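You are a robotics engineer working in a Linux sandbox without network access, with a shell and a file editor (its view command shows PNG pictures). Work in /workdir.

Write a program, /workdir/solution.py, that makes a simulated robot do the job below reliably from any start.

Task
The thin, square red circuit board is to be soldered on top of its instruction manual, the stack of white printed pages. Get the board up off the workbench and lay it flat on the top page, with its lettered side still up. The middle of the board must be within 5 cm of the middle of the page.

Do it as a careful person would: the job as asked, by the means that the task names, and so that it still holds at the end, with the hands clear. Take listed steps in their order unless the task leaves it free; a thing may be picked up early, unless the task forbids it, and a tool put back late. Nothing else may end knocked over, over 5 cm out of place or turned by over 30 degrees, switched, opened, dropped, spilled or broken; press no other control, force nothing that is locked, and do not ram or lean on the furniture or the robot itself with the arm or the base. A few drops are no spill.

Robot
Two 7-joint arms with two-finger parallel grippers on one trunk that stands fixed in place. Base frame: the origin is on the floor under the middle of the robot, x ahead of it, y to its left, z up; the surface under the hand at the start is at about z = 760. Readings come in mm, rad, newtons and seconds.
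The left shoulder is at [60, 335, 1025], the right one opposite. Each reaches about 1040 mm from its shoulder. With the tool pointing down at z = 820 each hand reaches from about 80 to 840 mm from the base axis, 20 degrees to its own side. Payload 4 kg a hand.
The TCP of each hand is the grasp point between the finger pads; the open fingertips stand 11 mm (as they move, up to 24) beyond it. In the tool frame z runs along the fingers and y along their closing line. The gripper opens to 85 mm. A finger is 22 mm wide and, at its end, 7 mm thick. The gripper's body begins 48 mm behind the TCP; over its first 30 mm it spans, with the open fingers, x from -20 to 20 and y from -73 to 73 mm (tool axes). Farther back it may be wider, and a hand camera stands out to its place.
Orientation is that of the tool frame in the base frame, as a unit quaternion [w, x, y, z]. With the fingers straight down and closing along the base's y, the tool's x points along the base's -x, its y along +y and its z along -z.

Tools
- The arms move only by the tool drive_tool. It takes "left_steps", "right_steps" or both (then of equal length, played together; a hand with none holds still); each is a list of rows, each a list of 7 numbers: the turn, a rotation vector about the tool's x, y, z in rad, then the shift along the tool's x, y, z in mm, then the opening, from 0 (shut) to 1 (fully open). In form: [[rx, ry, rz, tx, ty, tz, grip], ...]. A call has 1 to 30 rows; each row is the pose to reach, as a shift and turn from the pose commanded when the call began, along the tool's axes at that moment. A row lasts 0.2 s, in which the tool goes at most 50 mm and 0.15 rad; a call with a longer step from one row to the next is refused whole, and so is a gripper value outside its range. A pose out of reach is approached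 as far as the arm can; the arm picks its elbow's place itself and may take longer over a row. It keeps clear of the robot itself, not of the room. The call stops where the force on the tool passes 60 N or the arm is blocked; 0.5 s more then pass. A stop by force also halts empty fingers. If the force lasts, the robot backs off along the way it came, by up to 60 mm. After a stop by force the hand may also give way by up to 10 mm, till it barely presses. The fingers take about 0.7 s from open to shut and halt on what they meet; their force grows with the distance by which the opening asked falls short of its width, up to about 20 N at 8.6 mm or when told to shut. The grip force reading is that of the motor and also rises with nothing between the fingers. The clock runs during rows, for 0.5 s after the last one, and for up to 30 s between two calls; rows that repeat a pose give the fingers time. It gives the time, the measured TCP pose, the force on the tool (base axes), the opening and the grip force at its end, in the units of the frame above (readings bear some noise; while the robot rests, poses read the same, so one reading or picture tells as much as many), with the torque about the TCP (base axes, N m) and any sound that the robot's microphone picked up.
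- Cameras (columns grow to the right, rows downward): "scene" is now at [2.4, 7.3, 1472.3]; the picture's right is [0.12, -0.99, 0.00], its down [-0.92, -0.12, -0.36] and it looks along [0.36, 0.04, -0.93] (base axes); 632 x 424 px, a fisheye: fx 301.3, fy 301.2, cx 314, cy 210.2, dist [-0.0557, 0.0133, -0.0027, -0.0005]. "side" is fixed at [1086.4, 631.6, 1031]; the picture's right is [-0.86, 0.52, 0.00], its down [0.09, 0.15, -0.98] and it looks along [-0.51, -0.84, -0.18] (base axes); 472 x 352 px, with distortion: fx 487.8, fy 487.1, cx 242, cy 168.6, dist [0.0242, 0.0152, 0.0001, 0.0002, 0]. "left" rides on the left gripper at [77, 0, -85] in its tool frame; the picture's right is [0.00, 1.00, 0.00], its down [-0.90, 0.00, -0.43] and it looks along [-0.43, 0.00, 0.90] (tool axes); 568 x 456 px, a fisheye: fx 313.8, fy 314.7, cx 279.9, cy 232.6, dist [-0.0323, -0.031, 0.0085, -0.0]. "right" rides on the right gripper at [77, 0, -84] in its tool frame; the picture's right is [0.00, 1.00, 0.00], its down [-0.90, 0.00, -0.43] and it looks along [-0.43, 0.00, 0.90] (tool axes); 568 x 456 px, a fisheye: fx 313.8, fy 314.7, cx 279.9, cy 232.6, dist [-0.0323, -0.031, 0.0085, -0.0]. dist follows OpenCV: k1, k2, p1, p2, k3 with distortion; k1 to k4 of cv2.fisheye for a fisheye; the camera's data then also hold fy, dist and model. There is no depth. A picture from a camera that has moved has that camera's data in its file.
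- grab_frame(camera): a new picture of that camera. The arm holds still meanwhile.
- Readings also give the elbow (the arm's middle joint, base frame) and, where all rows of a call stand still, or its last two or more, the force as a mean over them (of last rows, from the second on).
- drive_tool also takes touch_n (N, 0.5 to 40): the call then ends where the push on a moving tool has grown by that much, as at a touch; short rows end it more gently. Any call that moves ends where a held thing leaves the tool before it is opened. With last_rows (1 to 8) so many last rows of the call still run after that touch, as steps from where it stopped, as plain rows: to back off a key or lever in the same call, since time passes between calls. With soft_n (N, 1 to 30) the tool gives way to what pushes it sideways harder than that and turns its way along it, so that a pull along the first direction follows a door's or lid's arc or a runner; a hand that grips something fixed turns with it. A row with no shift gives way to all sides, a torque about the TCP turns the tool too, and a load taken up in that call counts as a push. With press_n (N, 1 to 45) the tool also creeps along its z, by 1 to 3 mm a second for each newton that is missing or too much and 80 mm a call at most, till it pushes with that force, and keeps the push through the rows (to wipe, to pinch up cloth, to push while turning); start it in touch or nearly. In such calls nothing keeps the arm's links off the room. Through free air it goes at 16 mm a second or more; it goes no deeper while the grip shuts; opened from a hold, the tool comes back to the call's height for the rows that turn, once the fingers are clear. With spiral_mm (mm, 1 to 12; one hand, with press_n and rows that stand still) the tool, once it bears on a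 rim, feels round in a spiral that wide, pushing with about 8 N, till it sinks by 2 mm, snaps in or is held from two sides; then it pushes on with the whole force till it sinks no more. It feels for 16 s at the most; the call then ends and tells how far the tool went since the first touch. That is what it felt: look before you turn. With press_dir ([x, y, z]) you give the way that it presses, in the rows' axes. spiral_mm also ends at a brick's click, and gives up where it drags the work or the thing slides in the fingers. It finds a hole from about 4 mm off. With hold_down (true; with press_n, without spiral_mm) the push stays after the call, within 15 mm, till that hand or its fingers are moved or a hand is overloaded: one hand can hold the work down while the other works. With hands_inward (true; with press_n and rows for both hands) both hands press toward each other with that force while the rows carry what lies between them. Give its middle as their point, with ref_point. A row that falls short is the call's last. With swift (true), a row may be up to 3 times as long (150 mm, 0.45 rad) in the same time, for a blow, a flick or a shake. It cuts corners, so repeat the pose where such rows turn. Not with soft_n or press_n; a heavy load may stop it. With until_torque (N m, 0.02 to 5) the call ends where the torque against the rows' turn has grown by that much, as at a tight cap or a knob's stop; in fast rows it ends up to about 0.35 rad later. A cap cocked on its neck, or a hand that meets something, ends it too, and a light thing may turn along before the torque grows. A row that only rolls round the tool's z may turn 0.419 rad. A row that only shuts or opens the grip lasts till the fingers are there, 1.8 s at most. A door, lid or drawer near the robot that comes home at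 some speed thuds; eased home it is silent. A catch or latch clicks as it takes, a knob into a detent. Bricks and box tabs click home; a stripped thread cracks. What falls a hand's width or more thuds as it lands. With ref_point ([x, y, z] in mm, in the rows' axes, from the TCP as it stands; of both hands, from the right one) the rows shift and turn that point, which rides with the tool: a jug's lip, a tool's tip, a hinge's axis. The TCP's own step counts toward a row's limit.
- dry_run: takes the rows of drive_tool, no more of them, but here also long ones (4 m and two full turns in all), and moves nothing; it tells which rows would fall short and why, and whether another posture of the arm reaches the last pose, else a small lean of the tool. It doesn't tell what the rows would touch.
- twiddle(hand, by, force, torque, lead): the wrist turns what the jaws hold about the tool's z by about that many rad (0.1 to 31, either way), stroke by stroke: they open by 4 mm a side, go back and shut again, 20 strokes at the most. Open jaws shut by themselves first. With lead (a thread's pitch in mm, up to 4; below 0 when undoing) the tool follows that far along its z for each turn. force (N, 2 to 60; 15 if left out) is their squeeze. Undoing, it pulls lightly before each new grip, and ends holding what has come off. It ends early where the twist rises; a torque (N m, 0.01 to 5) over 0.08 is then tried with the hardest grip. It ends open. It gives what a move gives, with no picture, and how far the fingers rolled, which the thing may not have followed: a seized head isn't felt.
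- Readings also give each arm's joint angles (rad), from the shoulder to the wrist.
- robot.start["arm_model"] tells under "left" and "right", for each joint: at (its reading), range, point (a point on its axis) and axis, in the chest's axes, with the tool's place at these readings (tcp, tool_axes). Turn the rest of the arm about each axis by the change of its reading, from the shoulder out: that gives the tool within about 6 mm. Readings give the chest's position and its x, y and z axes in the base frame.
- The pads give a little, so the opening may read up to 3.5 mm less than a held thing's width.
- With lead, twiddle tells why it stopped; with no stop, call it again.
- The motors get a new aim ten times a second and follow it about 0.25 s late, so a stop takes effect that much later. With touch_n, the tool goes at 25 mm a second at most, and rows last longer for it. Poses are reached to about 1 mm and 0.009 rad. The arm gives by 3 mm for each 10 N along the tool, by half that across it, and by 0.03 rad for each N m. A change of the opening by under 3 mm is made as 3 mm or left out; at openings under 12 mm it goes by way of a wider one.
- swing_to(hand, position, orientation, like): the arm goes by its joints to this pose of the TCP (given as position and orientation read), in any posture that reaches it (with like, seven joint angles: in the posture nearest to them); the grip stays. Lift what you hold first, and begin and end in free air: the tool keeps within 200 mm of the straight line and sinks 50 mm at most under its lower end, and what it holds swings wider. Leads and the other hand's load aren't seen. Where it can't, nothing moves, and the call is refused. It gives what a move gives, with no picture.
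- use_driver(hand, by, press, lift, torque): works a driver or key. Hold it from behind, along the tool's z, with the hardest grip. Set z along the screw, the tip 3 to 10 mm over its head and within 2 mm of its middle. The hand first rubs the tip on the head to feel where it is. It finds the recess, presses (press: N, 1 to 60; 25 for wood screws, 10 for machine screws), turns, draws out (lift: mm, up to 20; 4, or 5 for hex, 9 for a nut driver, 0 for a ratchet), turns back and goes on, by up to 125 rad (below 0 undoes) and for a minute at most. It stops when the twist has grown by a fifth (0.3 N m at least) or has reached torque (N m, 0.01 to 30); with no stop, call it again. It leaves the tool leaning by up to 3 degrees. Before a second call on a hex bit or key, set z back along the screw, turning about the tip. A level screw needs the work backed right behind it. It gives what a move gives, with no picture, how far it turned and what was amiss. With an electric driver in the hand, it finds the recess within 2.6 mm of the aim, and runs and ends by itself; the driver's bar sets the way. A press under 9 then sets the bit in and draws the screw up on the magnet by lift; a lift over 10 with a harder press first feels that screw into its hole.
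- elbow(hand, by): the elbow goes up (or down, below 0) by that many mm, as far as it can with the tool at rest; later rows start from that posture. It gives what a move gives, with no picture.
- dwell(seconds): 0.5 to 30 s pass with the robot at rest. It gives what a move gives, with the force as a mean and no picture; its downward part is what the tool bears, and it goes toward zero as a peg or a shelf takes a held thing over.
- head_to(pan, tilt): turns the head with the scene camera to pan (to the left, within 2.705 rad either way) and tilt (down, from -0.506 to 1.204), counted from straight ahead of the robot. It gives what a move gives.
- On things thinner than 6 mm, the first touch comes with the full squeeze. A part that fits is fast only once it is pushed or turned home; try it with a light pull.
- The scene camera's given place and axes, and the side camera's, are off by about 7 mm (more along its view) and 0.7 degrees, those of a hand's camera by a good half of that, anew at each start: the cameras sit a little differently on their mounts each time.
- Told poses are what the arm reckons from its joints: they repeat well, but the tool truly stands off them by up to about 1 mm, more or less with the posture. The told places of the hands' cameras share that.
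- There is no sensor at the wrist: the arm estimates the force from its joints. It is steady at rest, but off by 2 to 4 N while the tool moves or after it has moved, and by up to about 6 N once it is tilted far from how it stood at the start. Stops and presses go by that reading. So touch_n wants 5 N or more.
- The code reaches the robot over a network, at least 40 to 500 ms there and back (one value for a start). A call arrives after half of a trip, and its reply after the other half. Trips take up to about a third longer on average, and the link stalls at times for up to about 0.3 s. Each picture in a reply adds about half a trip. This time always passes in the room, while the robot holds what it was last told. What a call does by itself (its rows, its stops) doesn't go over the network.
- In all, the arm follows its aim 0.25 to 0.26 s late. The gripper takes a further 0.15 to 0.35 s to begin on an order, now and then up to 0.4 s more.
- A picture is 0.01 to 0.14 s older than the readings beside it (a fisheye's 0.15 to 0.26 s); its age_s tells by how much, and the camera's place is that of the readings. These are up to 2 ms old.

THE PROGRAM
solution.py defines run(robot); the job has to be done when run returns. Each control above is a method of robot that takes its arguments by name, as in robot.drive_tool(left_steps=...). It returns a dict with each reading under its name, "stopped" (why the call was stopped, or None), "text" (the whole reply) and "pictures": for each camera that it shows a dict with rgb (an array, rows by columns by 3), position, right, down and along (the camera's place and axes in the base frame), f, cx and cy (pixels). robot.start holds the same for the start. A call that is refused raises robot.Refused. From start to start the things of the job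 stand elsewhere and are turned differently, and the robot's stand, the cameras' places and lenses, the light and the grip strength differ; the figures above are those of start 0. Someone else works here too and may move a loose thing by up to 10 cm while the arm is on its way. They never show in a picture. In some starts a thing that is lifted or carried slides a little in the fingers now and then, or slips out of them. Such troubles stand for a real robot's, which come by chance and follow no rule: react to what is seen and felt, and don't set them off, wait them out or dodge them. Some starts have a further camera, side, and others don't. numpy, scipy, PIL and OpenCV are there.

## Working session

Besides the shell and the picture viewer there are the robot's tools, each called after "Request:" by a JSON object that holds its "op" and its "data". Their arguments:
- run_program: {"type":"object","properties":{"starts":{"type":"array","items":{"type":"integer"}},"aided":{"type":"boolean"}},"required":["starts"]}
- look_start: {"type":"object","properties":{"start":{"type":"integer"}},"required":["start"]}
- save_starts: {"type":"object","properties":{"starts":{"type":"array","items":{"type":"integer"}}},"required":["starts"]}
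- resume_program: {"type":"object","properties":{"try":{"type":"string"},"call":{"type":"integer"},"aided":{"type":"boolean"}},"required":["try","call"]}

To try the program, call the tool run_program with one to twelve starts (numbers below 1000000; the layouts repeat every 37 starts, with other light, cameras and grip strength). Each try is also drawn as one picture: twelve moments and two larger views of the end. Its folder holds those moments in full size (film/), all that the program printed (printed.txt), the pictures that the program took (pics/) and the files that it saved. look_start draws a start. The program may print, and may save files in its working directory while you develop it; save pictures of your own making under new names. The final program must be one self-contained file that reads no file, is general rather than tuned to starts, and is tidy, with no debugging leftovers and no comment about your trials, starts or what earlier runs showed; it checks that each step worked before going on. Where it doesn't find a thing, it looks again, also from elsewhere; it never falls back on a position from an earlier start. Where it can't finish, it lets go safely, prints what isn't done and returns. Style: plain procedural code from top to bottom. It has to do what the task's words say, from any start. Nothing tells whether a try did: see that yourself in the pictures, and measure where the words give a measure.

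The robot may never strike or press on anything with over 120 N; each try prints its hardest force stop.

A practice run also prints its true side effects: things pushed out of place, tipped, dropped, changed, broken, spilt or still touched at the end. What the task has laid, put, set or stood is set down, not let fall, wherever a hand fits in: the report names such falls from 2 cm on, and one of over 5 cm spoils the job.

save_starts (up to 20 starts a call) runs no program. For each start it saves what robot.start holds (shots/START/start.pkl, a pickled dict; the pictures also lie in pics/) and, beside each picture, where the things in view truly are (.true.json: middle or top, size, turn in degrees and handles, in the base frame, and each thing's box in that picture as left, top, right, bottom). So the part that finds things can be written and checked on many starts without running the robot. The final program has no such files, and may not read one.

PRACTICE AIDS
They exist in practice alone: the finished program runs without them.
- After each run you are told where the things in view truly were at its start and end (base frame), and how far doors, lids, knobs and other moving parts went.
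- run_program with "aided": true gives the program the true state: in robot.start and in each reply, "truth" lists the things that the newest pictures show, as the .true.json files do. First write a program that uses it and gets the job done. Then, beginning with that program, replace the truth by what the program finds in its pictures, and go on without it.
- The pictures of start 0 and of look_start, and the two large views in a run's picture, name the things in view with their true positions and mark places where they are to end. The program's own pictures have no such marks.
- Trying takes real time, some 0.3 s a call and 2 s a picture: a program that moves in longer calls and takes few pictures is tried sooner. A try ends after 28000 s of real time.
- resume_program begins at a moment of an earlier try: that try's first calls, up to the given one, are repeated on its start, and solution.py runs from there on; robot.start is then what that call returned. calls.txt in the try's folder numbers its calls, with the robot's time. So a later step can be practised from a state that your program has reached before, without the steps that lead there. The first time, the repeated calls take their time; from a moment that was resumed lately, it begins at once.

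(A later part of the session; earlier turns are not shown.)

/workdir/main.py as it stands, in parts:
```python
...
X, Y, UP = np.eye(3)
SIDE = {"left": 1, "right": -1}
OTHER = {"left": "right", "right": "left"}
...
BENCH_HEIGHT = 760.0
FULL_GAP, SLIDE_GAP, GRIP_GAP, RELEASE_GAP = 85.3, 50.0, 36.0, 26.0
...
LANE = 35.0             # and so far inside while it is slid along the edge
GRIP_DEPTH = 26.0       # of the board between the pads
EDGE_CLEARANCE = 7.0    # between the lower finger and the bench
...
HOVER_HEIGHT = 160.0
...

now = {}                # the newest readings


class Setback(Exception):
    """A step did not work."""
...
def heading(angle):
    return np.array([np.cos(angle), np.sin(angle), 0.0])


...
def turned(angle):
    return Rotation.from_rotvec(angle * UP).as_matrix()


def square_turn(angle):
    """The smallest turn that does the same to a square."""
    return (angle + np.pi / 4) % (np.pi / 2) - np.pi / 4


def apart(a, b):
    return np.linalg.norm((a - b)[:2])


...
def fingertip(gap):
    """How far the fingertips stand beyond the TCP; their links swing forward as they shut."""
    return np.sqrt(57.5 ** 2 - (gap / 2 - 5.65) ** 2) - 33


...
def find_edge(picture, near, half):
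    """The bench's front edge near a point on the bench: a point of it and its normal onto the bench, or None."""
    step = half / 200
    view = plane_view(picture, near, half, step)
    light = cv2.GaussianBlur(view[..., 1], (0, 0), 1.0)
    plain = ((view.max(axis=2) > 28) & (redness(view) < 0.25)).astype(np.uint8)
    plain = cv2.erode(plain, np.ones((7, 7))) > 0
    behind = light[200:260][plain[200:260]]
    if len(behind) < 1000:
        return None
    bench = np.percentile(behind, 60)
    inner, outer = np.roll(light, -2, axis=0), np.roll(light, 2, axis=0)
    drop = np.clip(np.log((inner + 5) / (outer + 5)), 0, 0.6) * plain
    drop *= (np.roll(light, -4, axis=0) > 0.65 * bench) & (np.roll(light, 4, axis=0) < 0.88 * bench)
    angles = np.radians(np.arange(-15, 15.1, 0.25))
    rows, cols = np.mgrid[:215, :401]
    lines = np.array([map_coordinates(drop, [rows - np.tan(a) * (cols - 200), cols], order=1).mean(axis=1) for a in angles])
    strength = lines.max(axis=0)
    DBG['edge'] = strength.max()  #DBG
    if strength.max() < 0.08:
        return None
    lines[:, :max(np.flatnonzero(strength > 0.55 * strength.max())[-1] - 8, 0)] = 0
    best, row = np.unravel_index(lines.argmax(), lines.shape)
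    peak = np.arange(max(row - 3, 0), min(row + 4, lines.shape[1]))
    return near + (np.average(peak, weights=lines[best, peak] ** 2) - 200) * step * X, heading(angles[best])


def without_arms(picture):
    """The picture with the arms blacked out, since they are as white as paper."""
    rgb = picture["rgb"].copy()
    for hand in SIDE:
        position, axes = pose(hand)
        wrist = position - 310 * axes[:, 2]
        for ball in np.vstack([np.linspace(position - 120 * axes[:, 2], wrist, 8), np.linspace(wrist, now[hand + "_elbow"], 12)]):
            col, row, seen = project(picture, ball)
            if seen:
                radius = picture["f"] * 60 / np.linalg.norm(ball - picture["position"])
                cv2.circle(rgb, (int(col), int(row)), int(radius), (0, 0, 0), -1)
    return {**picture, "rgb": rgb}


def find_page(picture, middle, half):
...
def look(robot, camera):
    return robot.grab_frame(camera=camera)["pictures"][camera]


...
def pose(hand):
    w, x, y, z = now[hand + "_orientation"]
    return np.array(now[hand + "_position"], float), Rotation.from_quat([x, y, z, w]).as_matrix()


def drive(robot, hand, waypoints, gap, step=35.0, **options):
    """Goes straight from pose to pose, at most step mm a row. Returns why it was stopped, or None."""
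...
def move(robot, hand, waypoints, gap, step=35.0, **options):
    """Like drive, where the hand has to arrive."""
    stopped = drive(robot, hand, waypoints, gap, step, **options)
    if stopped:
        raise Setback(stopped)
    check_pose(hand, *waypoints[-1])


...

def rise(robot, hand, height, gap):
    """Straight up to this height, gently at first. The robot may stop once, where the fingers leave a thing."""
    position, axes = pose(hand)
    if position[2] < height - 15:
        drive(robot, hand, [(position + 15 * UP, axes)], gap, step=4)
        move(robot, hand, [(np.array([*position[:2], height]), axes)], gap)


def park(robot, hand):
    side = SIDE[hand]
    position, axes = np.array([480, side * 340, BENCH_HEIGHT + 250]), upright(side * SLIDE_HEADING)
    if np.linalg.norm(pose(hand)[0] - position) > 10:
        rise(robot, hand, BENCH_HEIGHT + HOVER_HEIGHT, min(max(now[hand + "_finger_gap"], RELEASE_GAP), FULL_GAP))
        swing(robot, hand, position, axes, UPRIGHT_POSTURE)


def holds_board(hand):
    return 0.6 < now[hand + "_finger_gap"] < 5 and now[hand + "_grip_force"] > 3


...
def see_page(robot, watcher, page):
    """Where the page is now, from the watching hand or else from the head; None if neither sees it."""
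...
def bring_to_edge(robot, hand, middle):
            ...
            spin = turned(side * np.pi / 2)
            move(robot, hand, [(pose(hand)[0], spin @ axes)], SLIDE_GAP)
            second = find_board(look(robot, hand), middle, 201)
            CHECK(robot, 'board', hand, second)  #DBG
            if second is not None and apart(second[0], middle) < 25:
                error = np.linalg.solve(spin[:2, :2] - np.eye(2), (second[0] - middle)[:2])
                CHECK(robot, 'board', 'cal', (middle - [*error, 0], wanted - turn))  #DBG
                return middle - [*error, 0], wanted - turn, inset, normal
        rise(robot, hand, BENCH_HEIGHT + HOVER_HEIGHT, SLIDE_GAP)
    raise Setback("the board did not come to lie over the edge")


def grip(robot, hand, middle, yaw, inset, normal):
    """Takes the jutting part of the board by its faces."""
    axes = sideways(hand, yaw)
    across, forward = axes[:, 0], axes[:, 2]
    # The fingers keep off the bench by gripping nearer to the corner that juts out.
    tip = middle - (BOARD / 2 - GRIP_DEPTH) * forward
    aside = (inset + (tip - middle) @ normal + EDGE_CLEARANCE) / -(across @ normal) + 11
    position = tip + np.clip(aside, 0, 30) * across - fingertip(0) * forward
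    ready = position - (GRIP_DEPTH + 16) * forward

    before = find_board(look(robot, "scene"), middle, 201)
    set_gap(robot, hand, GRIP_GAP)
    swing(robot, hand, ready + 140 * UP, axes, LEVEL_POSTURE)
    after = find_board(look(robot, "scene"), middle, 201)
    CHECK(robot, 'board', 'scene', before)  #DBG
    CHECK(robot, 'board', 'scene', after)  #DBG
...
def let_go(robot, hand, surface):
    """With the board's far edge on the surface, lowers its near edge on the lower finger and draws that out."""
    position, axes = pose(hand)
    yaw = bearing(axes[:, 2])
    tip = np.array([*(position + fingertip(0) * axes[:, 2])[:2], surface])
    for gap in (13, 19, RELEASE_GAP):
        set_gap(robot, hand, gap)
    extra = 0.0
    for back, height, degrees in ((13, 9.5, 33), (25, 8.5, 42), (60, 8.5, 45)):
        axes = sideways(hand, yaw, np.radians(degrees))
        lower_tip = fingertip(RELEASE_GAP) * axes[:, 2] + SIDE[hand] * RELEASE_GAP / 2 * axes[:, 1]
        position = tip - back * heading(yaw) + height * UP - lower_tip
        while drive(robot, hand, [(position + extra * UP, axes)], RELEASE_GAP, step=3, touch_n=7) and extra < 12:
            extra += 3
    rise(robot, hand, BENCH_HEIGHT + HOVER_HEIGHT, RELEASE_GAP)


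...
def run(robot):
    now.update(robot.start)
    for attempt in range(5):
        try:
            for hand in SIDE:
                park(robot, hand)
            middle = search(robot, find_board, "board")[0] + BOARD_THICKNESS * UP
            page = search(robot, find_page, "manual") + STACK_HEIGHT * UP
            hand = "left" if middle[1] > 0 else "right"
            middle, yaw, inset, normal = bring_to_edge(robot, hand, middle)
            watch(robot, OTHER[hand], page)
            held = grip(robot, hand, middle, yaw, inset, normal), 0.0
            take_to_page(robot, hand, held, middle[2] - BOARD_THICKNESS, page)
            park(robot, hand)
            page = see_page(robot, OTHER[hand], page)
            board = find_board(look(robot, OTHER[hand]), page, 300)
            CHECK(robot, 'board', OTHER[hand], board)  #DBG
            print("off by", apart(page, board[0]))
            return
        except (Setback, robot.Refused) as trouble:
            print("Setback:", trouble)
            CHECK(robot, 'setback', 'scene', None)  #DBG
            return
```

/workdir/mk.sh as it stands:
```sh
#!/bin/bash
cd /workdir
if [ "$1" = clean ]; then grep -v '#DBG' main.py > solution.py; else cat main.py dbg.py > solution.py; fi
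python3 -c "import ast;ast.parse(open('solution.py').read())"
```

View /workdir/v1.png

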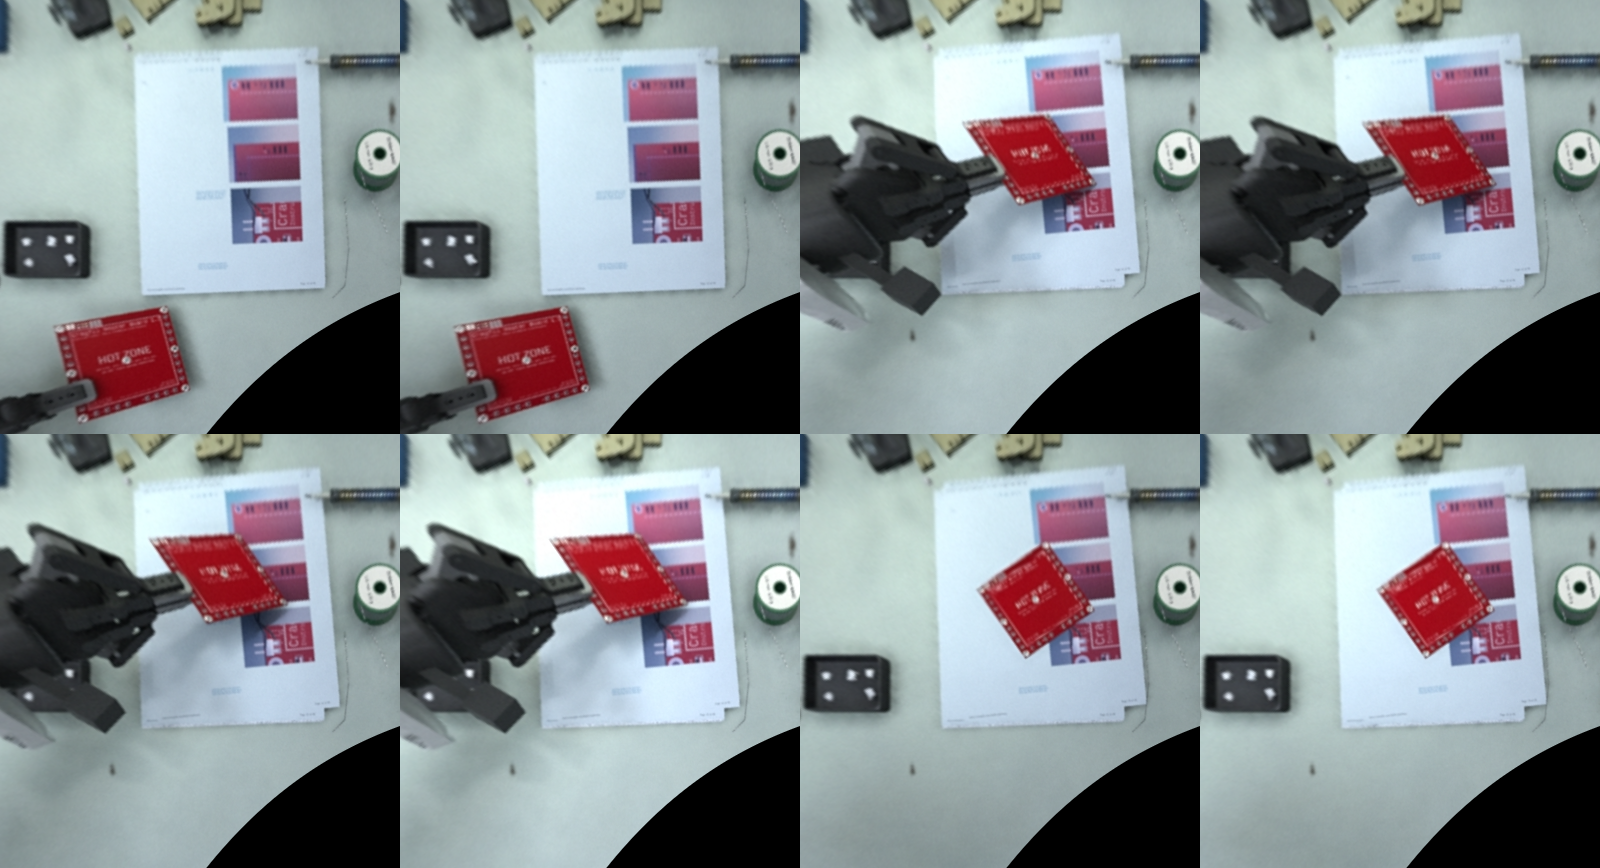

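```bash
cd /workdir && cp main.py main_v1.py && python3 - <<'E'
s=open('main.py').read()
def rep(a,b):
    global s
    assert s.count(a)==1,(s.count(a),a)
    s=s.replace(a,b)
rep("""    drop *= (np.roll(light, -4, axis=0) > 0.65 * bench) & (np.roll(light, 4, axis=0) < 0.88 * bench)
""","""    drop *= (np.roll(light, -4, axis=0) > 0.65 * bench) & (np.roll(light, 4, axis=0) < 0.88 * bench)
    drop[:4] = 0
""")
rep("GRIP_DEPTH = 26.0 ","GRIP_DEPTH = 36.0 ")
rep("np.clip(aside, 0, 30)","np.clip(aside, 0, 34)")
rep("""    position, axes = pose(hand)
    drive(robot, hand, [(position, axes)] * 5, SLIDE_GAP, press_n=10)
    offset = pose(hand)[0] - middle
    lengths = np.cumsum([apart(a, b) for a, b in zip([middle, *route], route)]) + 1e-6
    turns = [turned(turn * length / lengths[-1]) for length in lengths]
    for place, spin in zip(route, turns):
        if drive(robot, hand, [(place + spin @ offset, spin @ axes)], SLIDE_GAP, step=min(12, 2 + lengths[-1] / 15), press_n=10):
            break
    return np.array([*route[-1][:2], position[2] - fingertip(SLIDE_GAP)])
""","""    position, axes = pose(hand)
    lengths = np.cumsum([apart(a, b) for a, b in zip([middle, *route], route)]) + 1e-6
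    for place, length in zip(route, lengths):
        spin = turned(turn * length / lengths[-1])
        rub(robot, hand, place + spin @ (position - middle), spin @ axes, SLIDE_GAP)
    return np.array([*route[-1][:2], position[2] - fingertip(SLIDE_GAP)])
""")
rep('''def rise(robot, hand, height, gap):
    """Straight up to this height, gently at first. The robot may stop once, where the fingers leave a thing."""
    position, axes = pose(hand)
    if position[2] < height - 15:
        drive(robot, hand, [(position + 15 * UP, axes)], gap, step=4)
        move(robot, hand, [(np.array([*position[:2], height]), axes)], gap)
''','''def rub(robot, hand, goal, goal_axes, gap):
    """Moves the fingertips level to a pose while they press down; each call first builds up the push."""
    for _ in range(6):
        position, axes = pose(hand)
        length = apart(goal, position)
        part = min(1.0, 300 / (length + 1e-6))
        spin = Rotation.from_rotvec(part * Rotation.from_matrix(goal_axes @ axes.T).as_rotvec()).as_matrix()
        target = position + part * (goal - position) * [1, 1, 0]
        stopped = drive(robot, hand, [(position, axes)] * 4 + [(target, spin @ axes)], gap, step=min(12, 2 + length / 15),
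                        press_n=10, press_dir=(axes.T @ -UP).tolist())
        if stopped and LOST_TOUCH not in stopped:
            raise Setback(stopped)
        if part == 1 and not stopped:
            return
    raise Setback("the fingertips keep losing touch with the board")


def rise(robot, hand, gap):
    """Straight up from the bench, gently at first. The robot may stop once, where the fingers leave a thing."""
    position, axes = pose(hand)
    height = BENCH_HEIGHT + HOVER_HEIGHT
    if position[2] < height - 15:
        drive(robot, hand, [(position + 15 * UP, axes)], gap, step=4)
        drive(robot, hand, [(np.array([*position[:2], height]), axes)], gap)
    if pose(hand)[0][2] < height - 50:
        raise Setback(f"the {hand} hand cannot rise")
''')
rep("rise(robot, hand, BENCH_HEIGHT + HOVER_HEIGHT, min(max(now[hand + \"_finger_gap\"], RELEASE_GAP), FULL_GAP))","rise(robot, hand, min(max(now[hand + \"_finger_gap\"], RELEASE_GAP), FULL_GAP))")
rep("rise(robot, hand, BENCH_HEIGHT + HOVER_HEIGHT, SLIDE_GAP)","rise(robot, hand, SLIDE_GAP)")
rep("    rise(robot, hand, BENCH_HEIGHT + HOVER_HEIGHT, RELEASE_GAP)\n","    rise(robot, hand, RELEASE_GAP)\n    drive(robot, hand, [(pose(hand)[0] - 150 * heading(yaw), axes)], RELEASE_GAP)\n")
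rep("\nnow = {} ","LOST_TOUCH = \"left the tool\"\n\nnow = {} ")
rep("""            park(robot, hand)
            page = see_page(robot, OTHER[hand], page)""","""            page = see_page(robot, OTHER[hand], page)""")
rep("""            CHECK(robot, 'setback', 'scene', None)  #DBG
            return
""","""            CHECK(robot, 'setback', 'scene', None)  #DBG
""")
rep("for attempt in range(5):","for attempt in range(3):")
open('main.py','w').write(s)
E
cat > dbg.py <<'E'


DBG = {}
np.set_printoptions(precision=1, suppress=True, linewidth=220)
TRUE = {}
_print = print
def LOG(*a):
    with open('log.txt', 'a') as f:
        _print(*a, file=f)
def print(*a):
    LOG('>>>', *a)
    _print(*a)
def CHECK(robot, what, cam, val):
    if what in ('lifted', 'down', 'setback', 'peek'):
        look(robot, 'scene')
    b, p = TRUE.get('heater board'), TRUE.get('stack of printed pages')
    info = {k: round(float(v), 2) for k, v in DBG.items()}
    DBG.clear()
    for h in SIDE:
        if b and holds_board(h):
            info['inhand'] = pose(h)[1].T @ (b['centre'] - pose(h)[0])
    if what in ('board', 'held') and val is not None and b:
        LOG('   #', what, cam, 'err', val[0] - b['centre'], round(np.degrees(square_turn(val[1] - (np.radians(b['yaw']) if what == 'board' else 0))), 1), 'true', b['centre'], b['yaw'], b['tilt'], info)
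    elif what == 'page' and val is not None and p:
        LOG('   #', what, cam, 'err', (val[0] if isinstance(val, tuple) else val) - p['centre'], 'true', p['centre'], p['yaw'], TRUE.get('sheets'), info)
    else:
        LOG('   #', what, cam, val, info, b and (b['centre'], b['yaw'], b['tilt'], b['foot_top_z']))
class Spy:
    def __init__(self, robot):
        self.robot, self.n = robot, 0
    def __getattr__(self, name):
        f = getattr(self.robot, name)
        if name in ('start', 'Refused'):
            return f
        def g(**kw):
            r = f(**kw)
            self.n += 1
            if name == 'grab_frame':
                for t in r.get('truth', []):
                    TRUE[t['name']] = t
                TRUE['sheets'] = [t['centre'][:2] for t in r.get('truth', []) if t['name'] == 'instruction page']
            h = kw.get('hand') or ('left' if 'left_steps' in kw else 'right' if 'right_steps' in kw else None)
            if h and name != 'dry_run':
                o = {k: v for k, v in kw.items() if k.endswith('_n')}
                LOG(self.n, name[:5], h[0], len(kw.get(h + '_steps', [])), o, 't', r['clock'], r[h + '_position'], 'F', r[h + '_force'], 'g', r[h + '_finger_gap'], r[h + '_grip_force'], 'q', [round(q, 1) for q in r[h + '_joint angles']], 'ez', int(r[h + '_elbow'][2]), (r['stopped'] or '')[:75], [l for l in r['text'].split('\n') if 'sound' in l or 'short' in l or 'thud' in l] or '')
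            return r
        return g
_run = run
def run(robot):
    _run(Spy(robot))
E
./mk.sh
```

```text
(no output)
```

Request:
{"op": "run_program", "data": {"starts": [2,6,7,8,9,10,11,12,13,14,15,17], "aided": true}}

```text
start 2: the program ran to its end; ended at 132 s after 81 calls; force stops 0; side effects: none; picture: runs/009_start2/film.png
truly, at the start (base frame, mm): heater board middle [460.0, -101.0, 761.0], turned 97.0 degrees; stack of printed pages middle [795.0, -60.0, 762.0], turned -178.0 degrees; tweezers middle [502.0, 392.0, 765.0], turned -90.0 degrees; tweezer leg middle [498.0, 382.0, 765.0], turned to -0.0 degrees (shut 0.0, open 4.0); three-pin header middle [689.0, 125.0, 766.0], turned 31.0 degrees; black parts tray middle [700.0, 150.0, 768.0], turned -90.0 degrees; black test lead middle [680.0, 308.0, 766.0]; red test lead middle [699.0, 316.0, 768.0]; black test probe middle [815.0, 250.0, 766.0], turned 180.0 degrees; brass wool tip cleaner middle [685.0, -395.0, 781.0], turned -90.0 degrees; red test probe middle [815.0, 285.0, 766.0], turned 180.0 degrees; piece of solder wire middle [705.0, -195.0, 760.0], turned -2.0 degrees; iron rest middle [740.0, -315.0, 793.0], turned -90.0 degrees; multimeter dial middle [822.0, 380.0, 798.0], turned to 0.0 degrees (shut 0.0, open 135.0); solder wick reel middle [683.0, -506.0, 764.0], turned -80.0 degrees; multimeter middle [830.0, 380.0, 782.0], turned -90.0 degrees
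truly, at the end (base frame, mm): heater board middle [795.0, -57.0, 766.0], turned 54.0 degrees; stack of printed pages middle [795.0, -60.0, 762.0], turned -178.0 degrees; piece of solder wire middle [705.0, -195.0, 760.0], turned -2.0 degrees; iron rest middle [740.0, -315.0, 793.0], turned -90.0 degrees; solder reel middle [771.0, -241.0, 774.0], turned -168.0 degrees; brass wool tip cleaner middle [685.0, -395.0, 781.0], turned -90.0 degrees; instruction page middle [793.0, -60.0, 765.0], its own corners [[930.0, 52.0, 765.0], [650.0, 44.0, 765.0], [657.0, -172.0, 765.0], [936.0, -164.0, 765.0]], 100% lying open; instruction page middle [800.0, -61.0, 765.0], its own corners [[937.0, 50.0, 765.0], [658.0, 43.0, 765.0], [663.0, -172.0, 765.0], [942.0, -166.0, 765.0]], 100% lying open; near clip jaw middle [916.0, 69.0, 855.0], turned to -0.0 degrees (shut 0.0, open 22.0); three-pin header middle [689.0, 125.0, 766.0], turned 31.0 degrees; two-pin header middle [714.0, 125.0, 766.0], turned -90.0 degrees; near crocodile clip middle [912.0, 73.0, 844.0], turned to -0.0 degrees (shut -70.0, open 70.0); three-pin header middle [711.0, 147.0, 766.0], turned -6.0 degrees; black parts tray middle [700.0, 150.0, 768.0], turned -90.0 degrees; solder wick reel middle [683.0, -506.0, 764.0], turned -80.0 degrees; two-pin header middle [686.0, 173.0, 766.0], turned -43.0 degrees
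truly, parts that move: tweezer leg turns from 0 (shut) to 4 (open) degrees: -0 at the start, -0 to -0 on the way, -0 at the end; multimeter dial turns from 0 (shut) to 135 (open) degrees: 0 at the start, 0 to 0 on the way, 0 at the end; hot plate dial turns from 0 (shut) to 240 (open) degrees: 0 at the start, 0 to 0 on the way, 0 at the end; hot plate switch slides from 0 (shut) to 12 (open) mm: 0 at the start, 0 to 0 on the way, 0 at the end; near clip jaw turns from 0 (shut) to 22 (open) degrees: -0 at the start, -0 to -0 on the way, -0 at the end; near crocodile clip turns from -70 (shut) to 70 (open) degrees: -0 at the start, -0 to -0 on the way, -0 at the end; near arm link turns from -60 (shut) to 60 (open) degrees: -0 at the start, -0 to -0 on the way, -0 at the end; magnifier arm turns from -50 (shut) to 50 (open) degrees: -0 at the start, -0 to -0 on the way, -0 at the end
off by 3.6862093358978716

start 6: the program ran to its end; ended at 115 s after 65 calls; force stops 0; side effects: none; picture: runs/009_start6/film.png
truly, at the start (base frame, mm): heater board middle [493.0, -123.0, 761.0], turned -89.0 degrees; stack of printed pages middle [745.0, -60.0, 762.0], turned -178.0 degrees; three-pin header middle [639.0, 125.0, 766.0], turned 31.0 degrees; black parts tray middle [650.0, 150.0, 768.0], turned -90.0 degrees; three-pin header middle [661.0, 147.0, 766.0], turned -6.0 degrees; black test lead middle [630.0, 308.0, 766.0]; red test lead middle [649.0, 316.0, 768.0]; black test probe middle [765.0, 250.0, 766.0], turned 180.0 degrees; tweezers middle [452.0, 392.0, 765.0], turned -90.0 degrees; brass wool tip cleaner middle [635.0, -395.0, 781.0], turned -90.0 degrees; red test probe middle [765.0, 285.0, 766.0], turned 180.0 degrees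; tweezer leg middle [448.0, 382.0, 765.0], turned to -0.0 degrees (shut 0.0, open 4.0); instruction page middle [742.0, -61.0, 765.0], its own corners [[877.0, 52.0, 765.0], [598.0, 41.0, 765.0], [607.0, -175.0, 765.0], [886.0, -164.0, 765.0]], 100% lying open; instruction page middle [749.0, -63.0, 765.0], its own corners [[885.0, 50.0, 765.0], [605.0, 40.0, 765.0], [613.0, -175.0, 765.0], [892.0, -166.0, 765.0]], 100% lying open; near crocodile clip middle [862.0, 73.0, 844.0], turned to -0.0 degrees (shut -70.0, open 70.0); piece of solder wire middle [655.0, -195.0, 760.0], turned -2.0 degrees
truly, at the end (base frame, mm): heater board middle [744.0, -59.0, 766.0], turned -122.0 degrees; stack of printed pages middle [745.0, -60.0, 762.0], turned -178.0 degrees; piece of solder wire middle [655.0, -195.0, 760.0], turned -2.0 degrees; iron rest middle [690.0, -315.0, 793.0], turned -90.0 degrees; brass wool tip cleaner middle [635.0, -395.0, 781.0], turned -90.0 degrees; solder reel middle [721.0, -241.0, 774.0], turned -168.0 degrees; instruction page middle [744.0, -62.0, 765.0], its own corners [[878.0, 52.0, 765.0], [599.0, 40.0, 765.0], [609.0, -176.0, 765.0], [888.0, -163.0, 765.0]], 100% lying open; instruction page middle [750.0, -63.0, 765.0], its own corners [[885.0, 50.0, 765.0], [606.0, 39.0, 765.0], [615.0, -177.0, 765.0], [894.0, -166.0, 765.0]], 100% lying open; near crocodile clip middle [862.0, 73.0, 844.0], turned to -0.0 degrees (shut -70.0, open 70.0); two-pin header middle [664.0, 125.0, 766.0], turned -90.0 degrees; three-pin header middle [639.0, 125.0, 766.0], turned 31.0 degrees; solder wick reel middle [633.0, -506.0, 764.0], turned -80.0 degrees; three-pin header middle [661.0, 147.0, 766.0], turned -6.0 degrees; black parts tray middle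 [650.0, 150.0, 768.0], turned -90.0 degrees; near arm link middle [867.0, 85.0, 822.0], turned to -0.0 degrees (shut -60.0, open 60.0); two-pin header middle [636.0, 173.0, 766.0], turned -43.0 degrees
truly, parts that move: tweezer leg turns from 0 (shut) to 4 (open) degrees: -0 at the start, -0 to -0 on the way, -0 at the end; near crocodile clip turns from -70 (shut) to 70 (open) degrees: -0 at the start, -0 to -0 on the way, -0 at the end; multimeter dial turns from 0 (shut) to 135 (open) degrees: 0 at the start, 0 to 0 on the way, 0 at the end; near arm link turns from -60 (shut) to 60 (open) degrees: -0 at the start, -0 to -0 on the way, -0 at the end; magnifier arm turns from -50 (shut) to 50 (open) degrees: -0 at the start, -0 to -0 on the way, -0 at the end; cross bar turns from -90 (shut) to 90 (open) degrees: 0 at the start, 0 to 0 on the way, 0 at the end; near clip jaw turns from 0 (shut) to 22 (open) degrees: -0 at the start, -0 to -0 on the way, -0 at the end
off by 4.330891970774829

start 7: the program ran to its end; ended at 98 s after 56 calls; force stops 0; side effects: none; picture: runs/009_start7/film.png
truly, at the start (base frame, mm): heater board middle [481.0, 180.0, 761.0], turned 17.0 degrees; stack of printed pages middle [745.0, -10.0, 762.0], turned -178.0 degrees; two-pin header middle [636.0, 223.0, 766.0], turned -43.0 degrees; two-pin header middle [661.0, 226.0, 766.0], turned -80.0 degrees; black test lead middle [630.0, 358.0, 766.0]; black parts tray middle [650.0, 200.0, 768.0], turned -90.0 degrees; three-pin header middle [661.0, 197.0, 766.0], turned -6.0 degrees; three-pin header middle [639.0, 175.0, 766.0], turned 31.0 degrees; red test lead middle [649.0, 366.0, 768.0]; two-pin header middle [664.0, 175.0, 766.0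], turned -90.0 degrees; piece of solder wire middle [655.0, -145.0, 760.0], turned -2.0 degrees; black test probe middle [765.0, 300.0, 766.0], turned 180.0 degrees; red test probe middle [765.0, 335.0, 766.0], turned 180.0 degrees; tweezers middle [452.0, 442.0, 765.0], turned -90.0 degrees; tweezer leg middle [448.0, 432.0, 765.0], turned to -0.0 degrees (shut 0.0, open 4.0); iron rest middle [690.0, -265.0, 793.0], turned -90.0 degrees
truly, at the end (base frame, mm): heater board middle [745.0, -13.0, 766.0], turned 35.0 degrees; stack of printed pages middle [745.0, -10.0, 762.0], turned -178.0 degrees; black parts tray middle [650.0, 200.0, 768.0], turned -90.0 degrees; black test lead middle [630.0, 358.0, 766.0]; red test lead middle [649.0, 366.0, 768.0]; black test probe middle [765.0, 300.0, 766.0], turned 180.0 degrees; instruction page middle [743.0, -12.0, 765.0], its own corners [[878.0, 102.0, 765.0], [599.0, 91.0, 765.0], [608.0, -125.0, 765.0], [887.0, -114.0, 765.0]], 100% lying open; red test probe middle [765.0, 335.0, 766.0], turned 180.0 degrees; instruction page middle [749.0, -13.0, 765.0], its own corners [[886.0, 100.0, 765.0], [606.0, 90.0, 765.0], [613.0, -126.0, 765.0], [893.0, -116.0, 765.0]], 100% lying open; near crocodile clip middle [862.0, 123.0, 844.0], turned to -0.0 degrees (shut -70.0, open 70.0); piece of solder wire middle [655.0, -145.0, 760.0], turned -2.0 degrees; near arm link middle [867.0, 135.0, 822.0], turned to -0.0 degrees (shut -60.0, open 60.0); solder reel middle [721.0, -191.0, 774.0], turned -168.0 degrees; iron rest middle [690.0, -265.0, 793.0], turned -90.0 degrees; tweezers middle [452.0, 442.0, 765.0], turned -90.0 degrees; tweezer leg middle [448.0, 432.0, 765.0], turned to -0.0 degrees (shut 0.0, open 4.0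)
truly, parts that move: tweezer leg turns from 0 (shut) to 4 (open) degrees: -0 at the start, -0 to -0 on the way, -0 at the end; hot plate switch slides from 0 (shut) to 12 (open) mm: 0 at the start, 0 to 0 on the way, 0 at the end; near crocodile clip turns from -70 (shut) to 70 (open) degrees: -0 at the start, -0 to -0 on the way, -0 at the end; near arm link turns from -60 (shut) to 60 (open) degrees: -0 at the start, -0 to -0 on the way, -0 at the end; cross bar turns from -90 (shut) to 90 (open) degrees: 0 at the start, 0 to 0 on the way, 0 at the end; magnifier arm turns from -50 (shut) to 50 (open) degrees: -0 at the start, -0 to -0 on the way, -0 at the end
off by 3.1133037006616027

start 8: the program ran to its end; ended at 104 s after 57 calls; force stops 0; side effects: none; picture: runs/009_start8/film.png
truly, at the start (base frame, mm): heater board middle [422.0, 185.0, 761.0], turned -93.0 degrees; stack of printed pages middle [745.0, -10.0, 762.0], turned -178.0 degrees; piece of solder wire middle [655.0, -145.0, 760.0], turned -2.0 degrees; black test lead middle [630.0, 358.0, 766.0]; tweezers middle [452.0, 442.0, 765.0], turned -90.0 degrees; iron rest middle [690.0, -265.0, 793.0], turned -90.0 degrees; tweezer leg middle [448.0, 432.0, 765.0], turned to -0.0 degrees (shut 0.0, open 4.0); red test lead middle [649.0, 366.0, 768.0]; brass wool tip cleaner middle [635.0, -345.0, 781.0], turned -90.0 degrees; solder reel middle [721.0, -191.0, 774.0], turned -168.0 degrees; black parts tray middle [650.0, 200.0, 768.0], turned -90.0 degrees; three-pin header middle [661.0, 197.0, 766.0], turned -6.0 degrees; three-pin header middle [639.0, 175.0, 766.0], turned 31.0 degrees; instruction page middle [742.0, -11.0, 765.0], its own corners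 [[877.0, 102.0, 765.0], [598.0, 91.0, 765.0], [607.0, -125.0, 765.0], [886.0, -114.0, 765.0]], 100% lying open; instruction page middle [749.0, -13.0, 765.0], its own corners [[885.0, 100.0, 765.0], [605.0, 90.0, 765.0], [613.0, -125.0, 765.0], [892.0, -116.0, 765.0]], 100% lying open; red test probe middle [765.0, 335.0, 766.0], turned 180.0 degrees
truly, at the end (base frame, mm): heater board middle [746.0, -11.0, 766.0], turned -53.0 degrees; stack of printed pages middle [745.0, -10.0, 762.0], turned -178.0 degrees; black parts tray middle [650.0, 200.0, 768.0], turned -90.0 degrees; black test lead middle [630.0, 358.0, 766.0]; red test lead middle [649.0, 366.0, 768.0]; black test probe middle [765.0, 300.0, 766.0], turned 180.0 degrees; instruction page middle [743.0, -12.0, 765.0], its own corners [[878.0, 102.0, 765.0], [599.0, 89.0, 765.0], [608.0, -126.0, 765.0], [887.0, -114.0, 765.0]], 100% lying open; red test probe middle [765.0, 335.0, 766.0], turned 180.0 degrees; instruction page middle [749.0, -14.0, 765.0], its own corners [[885.0, 100.0, 765.0], [606.0, 89.0, 765.0], [614.0, -127.0, 765.0], [893.0, -116.0, 765.0]], 100% lying open; near crocodile clip middle [862.0, 123.0, 844.0], turned to -0.0 degrees (shut -70.0, open 70.0); piece of solder wire middle [655.0, -145.0, 760.0], turned -2.0 degrees; near arm link middle [867.0, 135.0, 822.0], turned to -0.0 degrees (shut -60.0, open 60.0); solder reel middle [721.0, -191.0, 774.0], turned -168.0 degrees; iron rest middle [690.0, -265.0, 793.0], turned -90.0 degrees; tweezers middle [452.0, 442.0, 765.0], turned -90.0 degrees; tweezer leg middle [448.0, 432.0, 765.0], turned to -0.0 degrees (shut 0.0, open 4.0)
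truly, parts that move: tweezer leg turns from 0 (shut) to 4 (open) degrees: -0 at the start, -0 to -0 on the way, -0 at the end; hot plate switch slides from 0 (shut) to 12 (open) mm: 0 at the start, 0 to 0 on the way, 0 at the end; near crocodile clip turns from -70 (shut) to 70 (open) degrees: -0 at the start, -0 to -0 on the way, -0 at the end; near arm link turns from -60 (shut) to 60 (open) degrees: -0 at the start, -0 to -0 on the way, -0 at the end; cross bar turns from -90 (shut) to 90 (open) degrees: 0 at the start, 0 to 0 on the way, 0 at the end; magnifier arm turns from -50 (shut) to 50 (open) degrees: -0 at the start, -0 to -0 on the way, -0 at the end
off by 0.6831875143904673

start 9: the program ran to its end; ended at 105 s after 56 calls; force stops 0; side effects: none; picture: runs/009_start9/film.png
truly, at the start (base frame, mm): heater board middle [589.0, 122.0, 761.0], turned -24.0 degrees; stack of printed pages middle [795.0, -59.0, 762.0], turned -178.0 degrees; piece of solder wire middle [705.0, -195.0, 760.0], turned -2.0 degrees; tweezers middle [502.0, 392.0, 765.0], turned -90.0 degrees; tweezer leg middle [498.0, 383.0, 765.0], turned to -0.0 degrees (shut 0.0, open 4.0); three-pin header middle [689.0, 125.0, 766.0], turned 31.0 degrees; black parts tray middle [700.0, 150.0, 768.0], turned -90.0 degrees; black test lead middle [680.0, 308.0, 766.0]; three-pin header middle [711.0, 147.0, 766.0], turned -6.0 degrees; red test lead middle [699.0, 316.0, 768.0]; iron rest middle [740.0, -315.0, 793.0], turned -90.0 degrees; instruction page middle [792.0, -61.0, 765.0], its own corners [[927.0, 52.0, 765.0], [648.0, 41.0, 765.0], [657.0, -175.0, 765.0], [936.0, -164.0, 765.0]], 100% lying open; solder reel middle [771.0, -241.0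, 774.0], turned -168.0 degrees; brass wool tip cleaner middle [685.0, -395.0, 781.0], turned -90.0 degrees; instruction page middle [799.0, -63.0, 765.0], its own corners [[935.0, 50.0, 765.0], [655.0, 41.0, 765.0], [663.0, -175.0, 765.0], [942.0, -166.0, 765.0]], 100% lying open; black test probe middle [815.0, 250.0, 766.0], turned 180.0 degrees
truly, at the end (base frame, mm): heater board middle [791.0, -54.0, 766.0], turned -57.0 degrees; stack of printed pages middle [795.0, -59.0, 762.0], turned -178.0 degrees; three-pin header middle [689.0, 125.0, 766.0], turned 31.0 degrees; black parts tray middle [700.0, 150.0, 768.0], turned -90.0 degrees; black test lead middle [680.0, 308.0, 766.0]; red test lead middle [699.0, 316.0, 768.0]; black test probe middle [815.0, 250.0, 766.0], turned 180.0 degrees; instruction page middle [791.0, -59.0, 765.0], its own corners [[928.0, 52.0, 765.0], [649.0, 45.0, 765.0], [654.0, -171.0, 765.0], [934.0, -163.0, 765.0]], 100% lying open; instruction page middle [798.0, -61.0, 765.0], its own corners [[935.0, 50.0, 765.0], [656.0, 43.0, 765.0], [661.0, -173.0, 765.0], [941.0, -166.0, 765.0]], 100% lying open; red test probe middle [815.0, 285.0, 766.0], turned 180.0 degrees; near crocodile clip middle [912.0, 73.0, 844.0], turned to -0.0 degrees (shut -70.0, open 70.0); near clip jaw middle [916.0, 70.0, 855.0], turned to -0.0 degrees (shut 0.0, open 22.0); piece of solder wire middle [705.0, -195.0, 760.0], turned -2.0 degrees; near arm link middle [917.0, 85.0, 822.0], turned to -0.0 degrees (shut -60.0, open 60.0); solder reel middle [771.0, -241.0, 774.0], turned -168.0 degrees; tweezers middle [502.0, 392.0, 765.0], turned -90.0 degrees
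truly, parts that move: tweezer leg turns from 0 (shut) to 4 (open) degrees: -0 at the start, -0 to -0 on the way, -0 at the end; multimeter dial turns from 0 (shut) to 135 (open) degrees: 0 at the start, 0 to 0 on the way, 0 at the end; near crocodile clip turns from -70 (shut) to 70 (open) degrees: -0 at the start, -0 to -0 on the way, -0 at the end; near clip jaw turns from 0 (shut) to 22 (open) degrees: -0 at the start, -0 to -0 on the way, -0 at the end; near arm link turns from -60 (shut) to 60 (open) degrees: -0 at the start, -0 to -0 on the way, -0 at the end; cross bar turns from -90 (shut) to 90 (open) degrees: 0 at the start, 0 to 0 on the way, 0 at the end; magnifier arm turns from -50 (shut) to 50 (open) degrees: -0 at the start, -0 to -0 on the way, -0 at the end
off by 7.909774637159445

start 10: the program ran to its end; ended at 105 s after 56 calls; force stops 0; side effects: none; picture: runs/009_start10/film.png
truly, at the start (base frame, mm): heater board middle [498.0, -24.0, 761.0], turned -22.0 degrees; stack of printed pages middle [845.0, -59.0, 762.0], turned -178.0 degrees; two-pin header middle [736.0, 173.0, 766.0], turned -43.0 degrees; three-pin header middle [739.0, 125.0, 766.0], turned 31.0 degrees; black parts tray middle [750.0, 150.0, 768.0], turned -90.0 degrees; tweezer leg middle [548.0, 383.0, 765.0], turned to -0.0 degrees (shut 0.0, open 4.0); tweezers middle [552.0, 392.0, 765.0], turned -90.0 degrees; three-pin header middle [761.0, 147.0, 766.0], turned -6.0 degrees; two-pin header middle [761.0, 176.0, 766.0], turned -80.0 degrees; two-pin header middle [764.0, 125.0, 766.0], turned -90.0 degrees; black test lead middle [730.0, 308.0, 766.0]; red test lead middle [749.0, 316.0, 768.0]; piece of solder wire middle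 [755.0, -195.0, 760.0], turned -2.0 degrees; brass wool tip cleaner middle [735.0, -395.0, 781.0], turned -90.0 degrees; black test probe middle [865.0, 250.0, 766.0], turned 180.0 degrees; iron rest middle [790.0, -315.0, 793.0], turned -90.0 degrees
truly, at the end (base frame, mm): heater board middle [442.0, -404.0, 761.0], turned -35.0 degrees; stack of printed pages middle [845.0, -59.0, 762.0], turned -178.0 degrees; near clip jaw middle [966.0, 70.0, 855.0], turned to -0.0 degrees (shut 0.0, open 22.0); near crocodile clip middle [962.0, 73.0, 844.0], turned to -0.0 degrees (shut -70.0, open 70.0); two-pin header middle [764.0, 125.0, 766.0], turned -90.0 degrees; three-pin header middle [739.0, 125.0, 766.0], turned 31.0 degrees; brass wool tip cleaner middle [735.0, -395.0, 781.0], turned -90.0 degrees; three-pin header middle [761.0, 147.0, 766.0], turned -6.0 degrees; black parts tray middle [750.0, 150.0, 768.0], turned -90.0 degrees; instruction page middle [842.0, -61.0, 765.0], its own corners [[977.0, 52.0, 765.0], [698.0, 41.0, 765.0], [707.0, -175.0, 765.0], [986.0, -164.0, 765.0]], 100% lying open; instruction page middle [849.0, -63.0, 765.0], its own corners [[985.0, 50.0, 765.0], [705.0, 41.0, 765.0], [713.0, -175.0, 765.0], [992.0, -166.0, 765.0]], 100% lying open; solder wick reel middle [733.0, -506.0, 764.0], turned -80.0 degrees; two-pin header middle [736.0, 173.0, 766.0], turned -43.0 degrees; two-pin header middle [761.0, 176.0, 766.0], turned -80.0 degrees; near arm link middle [967.0, 85.0, 822.0], turned to -0.0 degrees (shut -60.0, open 60.0); iron rest middle [790.0, -315.0, 793.0], turned -90.0 degrees
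truly, parts that move: tweezer leg turns from 0 (shut) to 4 (open) degrees: -0 at the start, -0 to -0 on the way, -0 at the end; hot plate switch slides from 0 (shut) to 12 (open) mm: 0 at the start, 0 to 0 on the way, 0 at the end; near clip jaw turns from 0 (shut) to 22 (open) degrees: -0 at the start, -0 to -0 on the way, -0 at the end; near crocodile clip turns from -70 (shut) to 70 (open) degrees: -0 at the start, -0 to -0 on the way, -0 at the end; near arm link turns from -60 (shut) to 60 (open) degrees: -0 at the start, -0 to -0 on the way, -0 at the end
Setback: the left hand did not get to [ 771.   12. 1040.]
Setback: the left hand did not get to [ 771.   12. 1040.]
Setback: the left hand did not get to [ 771.   12. 1040.]

start 11: the program ran to its end; ended at 109 s after 63 calls; force stops 0; side effects: none; picture: runs/009_start11/film.png
truly, at the start (base frame, mm): heater board middle [501.0, -74.0, 761.0], turned 87.0 degrees; stack of printed pages middle [729.0, -39.0, 762.0], turned -8.0 degrees; tweezers middle [502.0, 392.0, 765.0], turned -90.0 degrees; tweezer leg middle [498.0, 382.0, 765.0], turned to -0.0 degrees (shut 0.0, open 4.0); three-pin header middle [689.0, 125.0, 766.0], turned 31.0 degrees; black test lead middle [680.0, 308.0, 766.0]; black parts tray middle [700.0, 150.0, 768.0], turned -90.0 degrees; three-pin header middle [711.0, 147.0, 766.0], turned -6.0 degrees; red test lead middle [699.0, 316.0, 768.0]; piece of solder wire middle [705.0, -195.0, 760.0], turned -2.0 degrees; brass wool tip cleaner middle [685.0, -395.0, 781.0], turned -90.0 degrees; black test probe middle [815.0, 250.0, 766.0], turned 180.0 degrees; iron rest middle [740.0, -315.0, 793.0], turned -90.0 degrees; red test probe middle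 [815.0, 285.0, 766.0], turned 180.0 degrees; instruction page middle [725.0, -35.0, 765.0], its own corners [[572.0, -123.0, 765.0], [849.0, -161.0, 765.0], [879.0, 52.0, 765.0], [602.0, 91.0, 765.0]], 100% lying open; instruction page middle [732.0, -37.0, 765.0], its own corners [[579.0, -126.0, 765.0], [856.0, -163.0, 765.0], [884.0, 51.0, 765.0], [607.0, 88.0, 765.0]], 100% lying open
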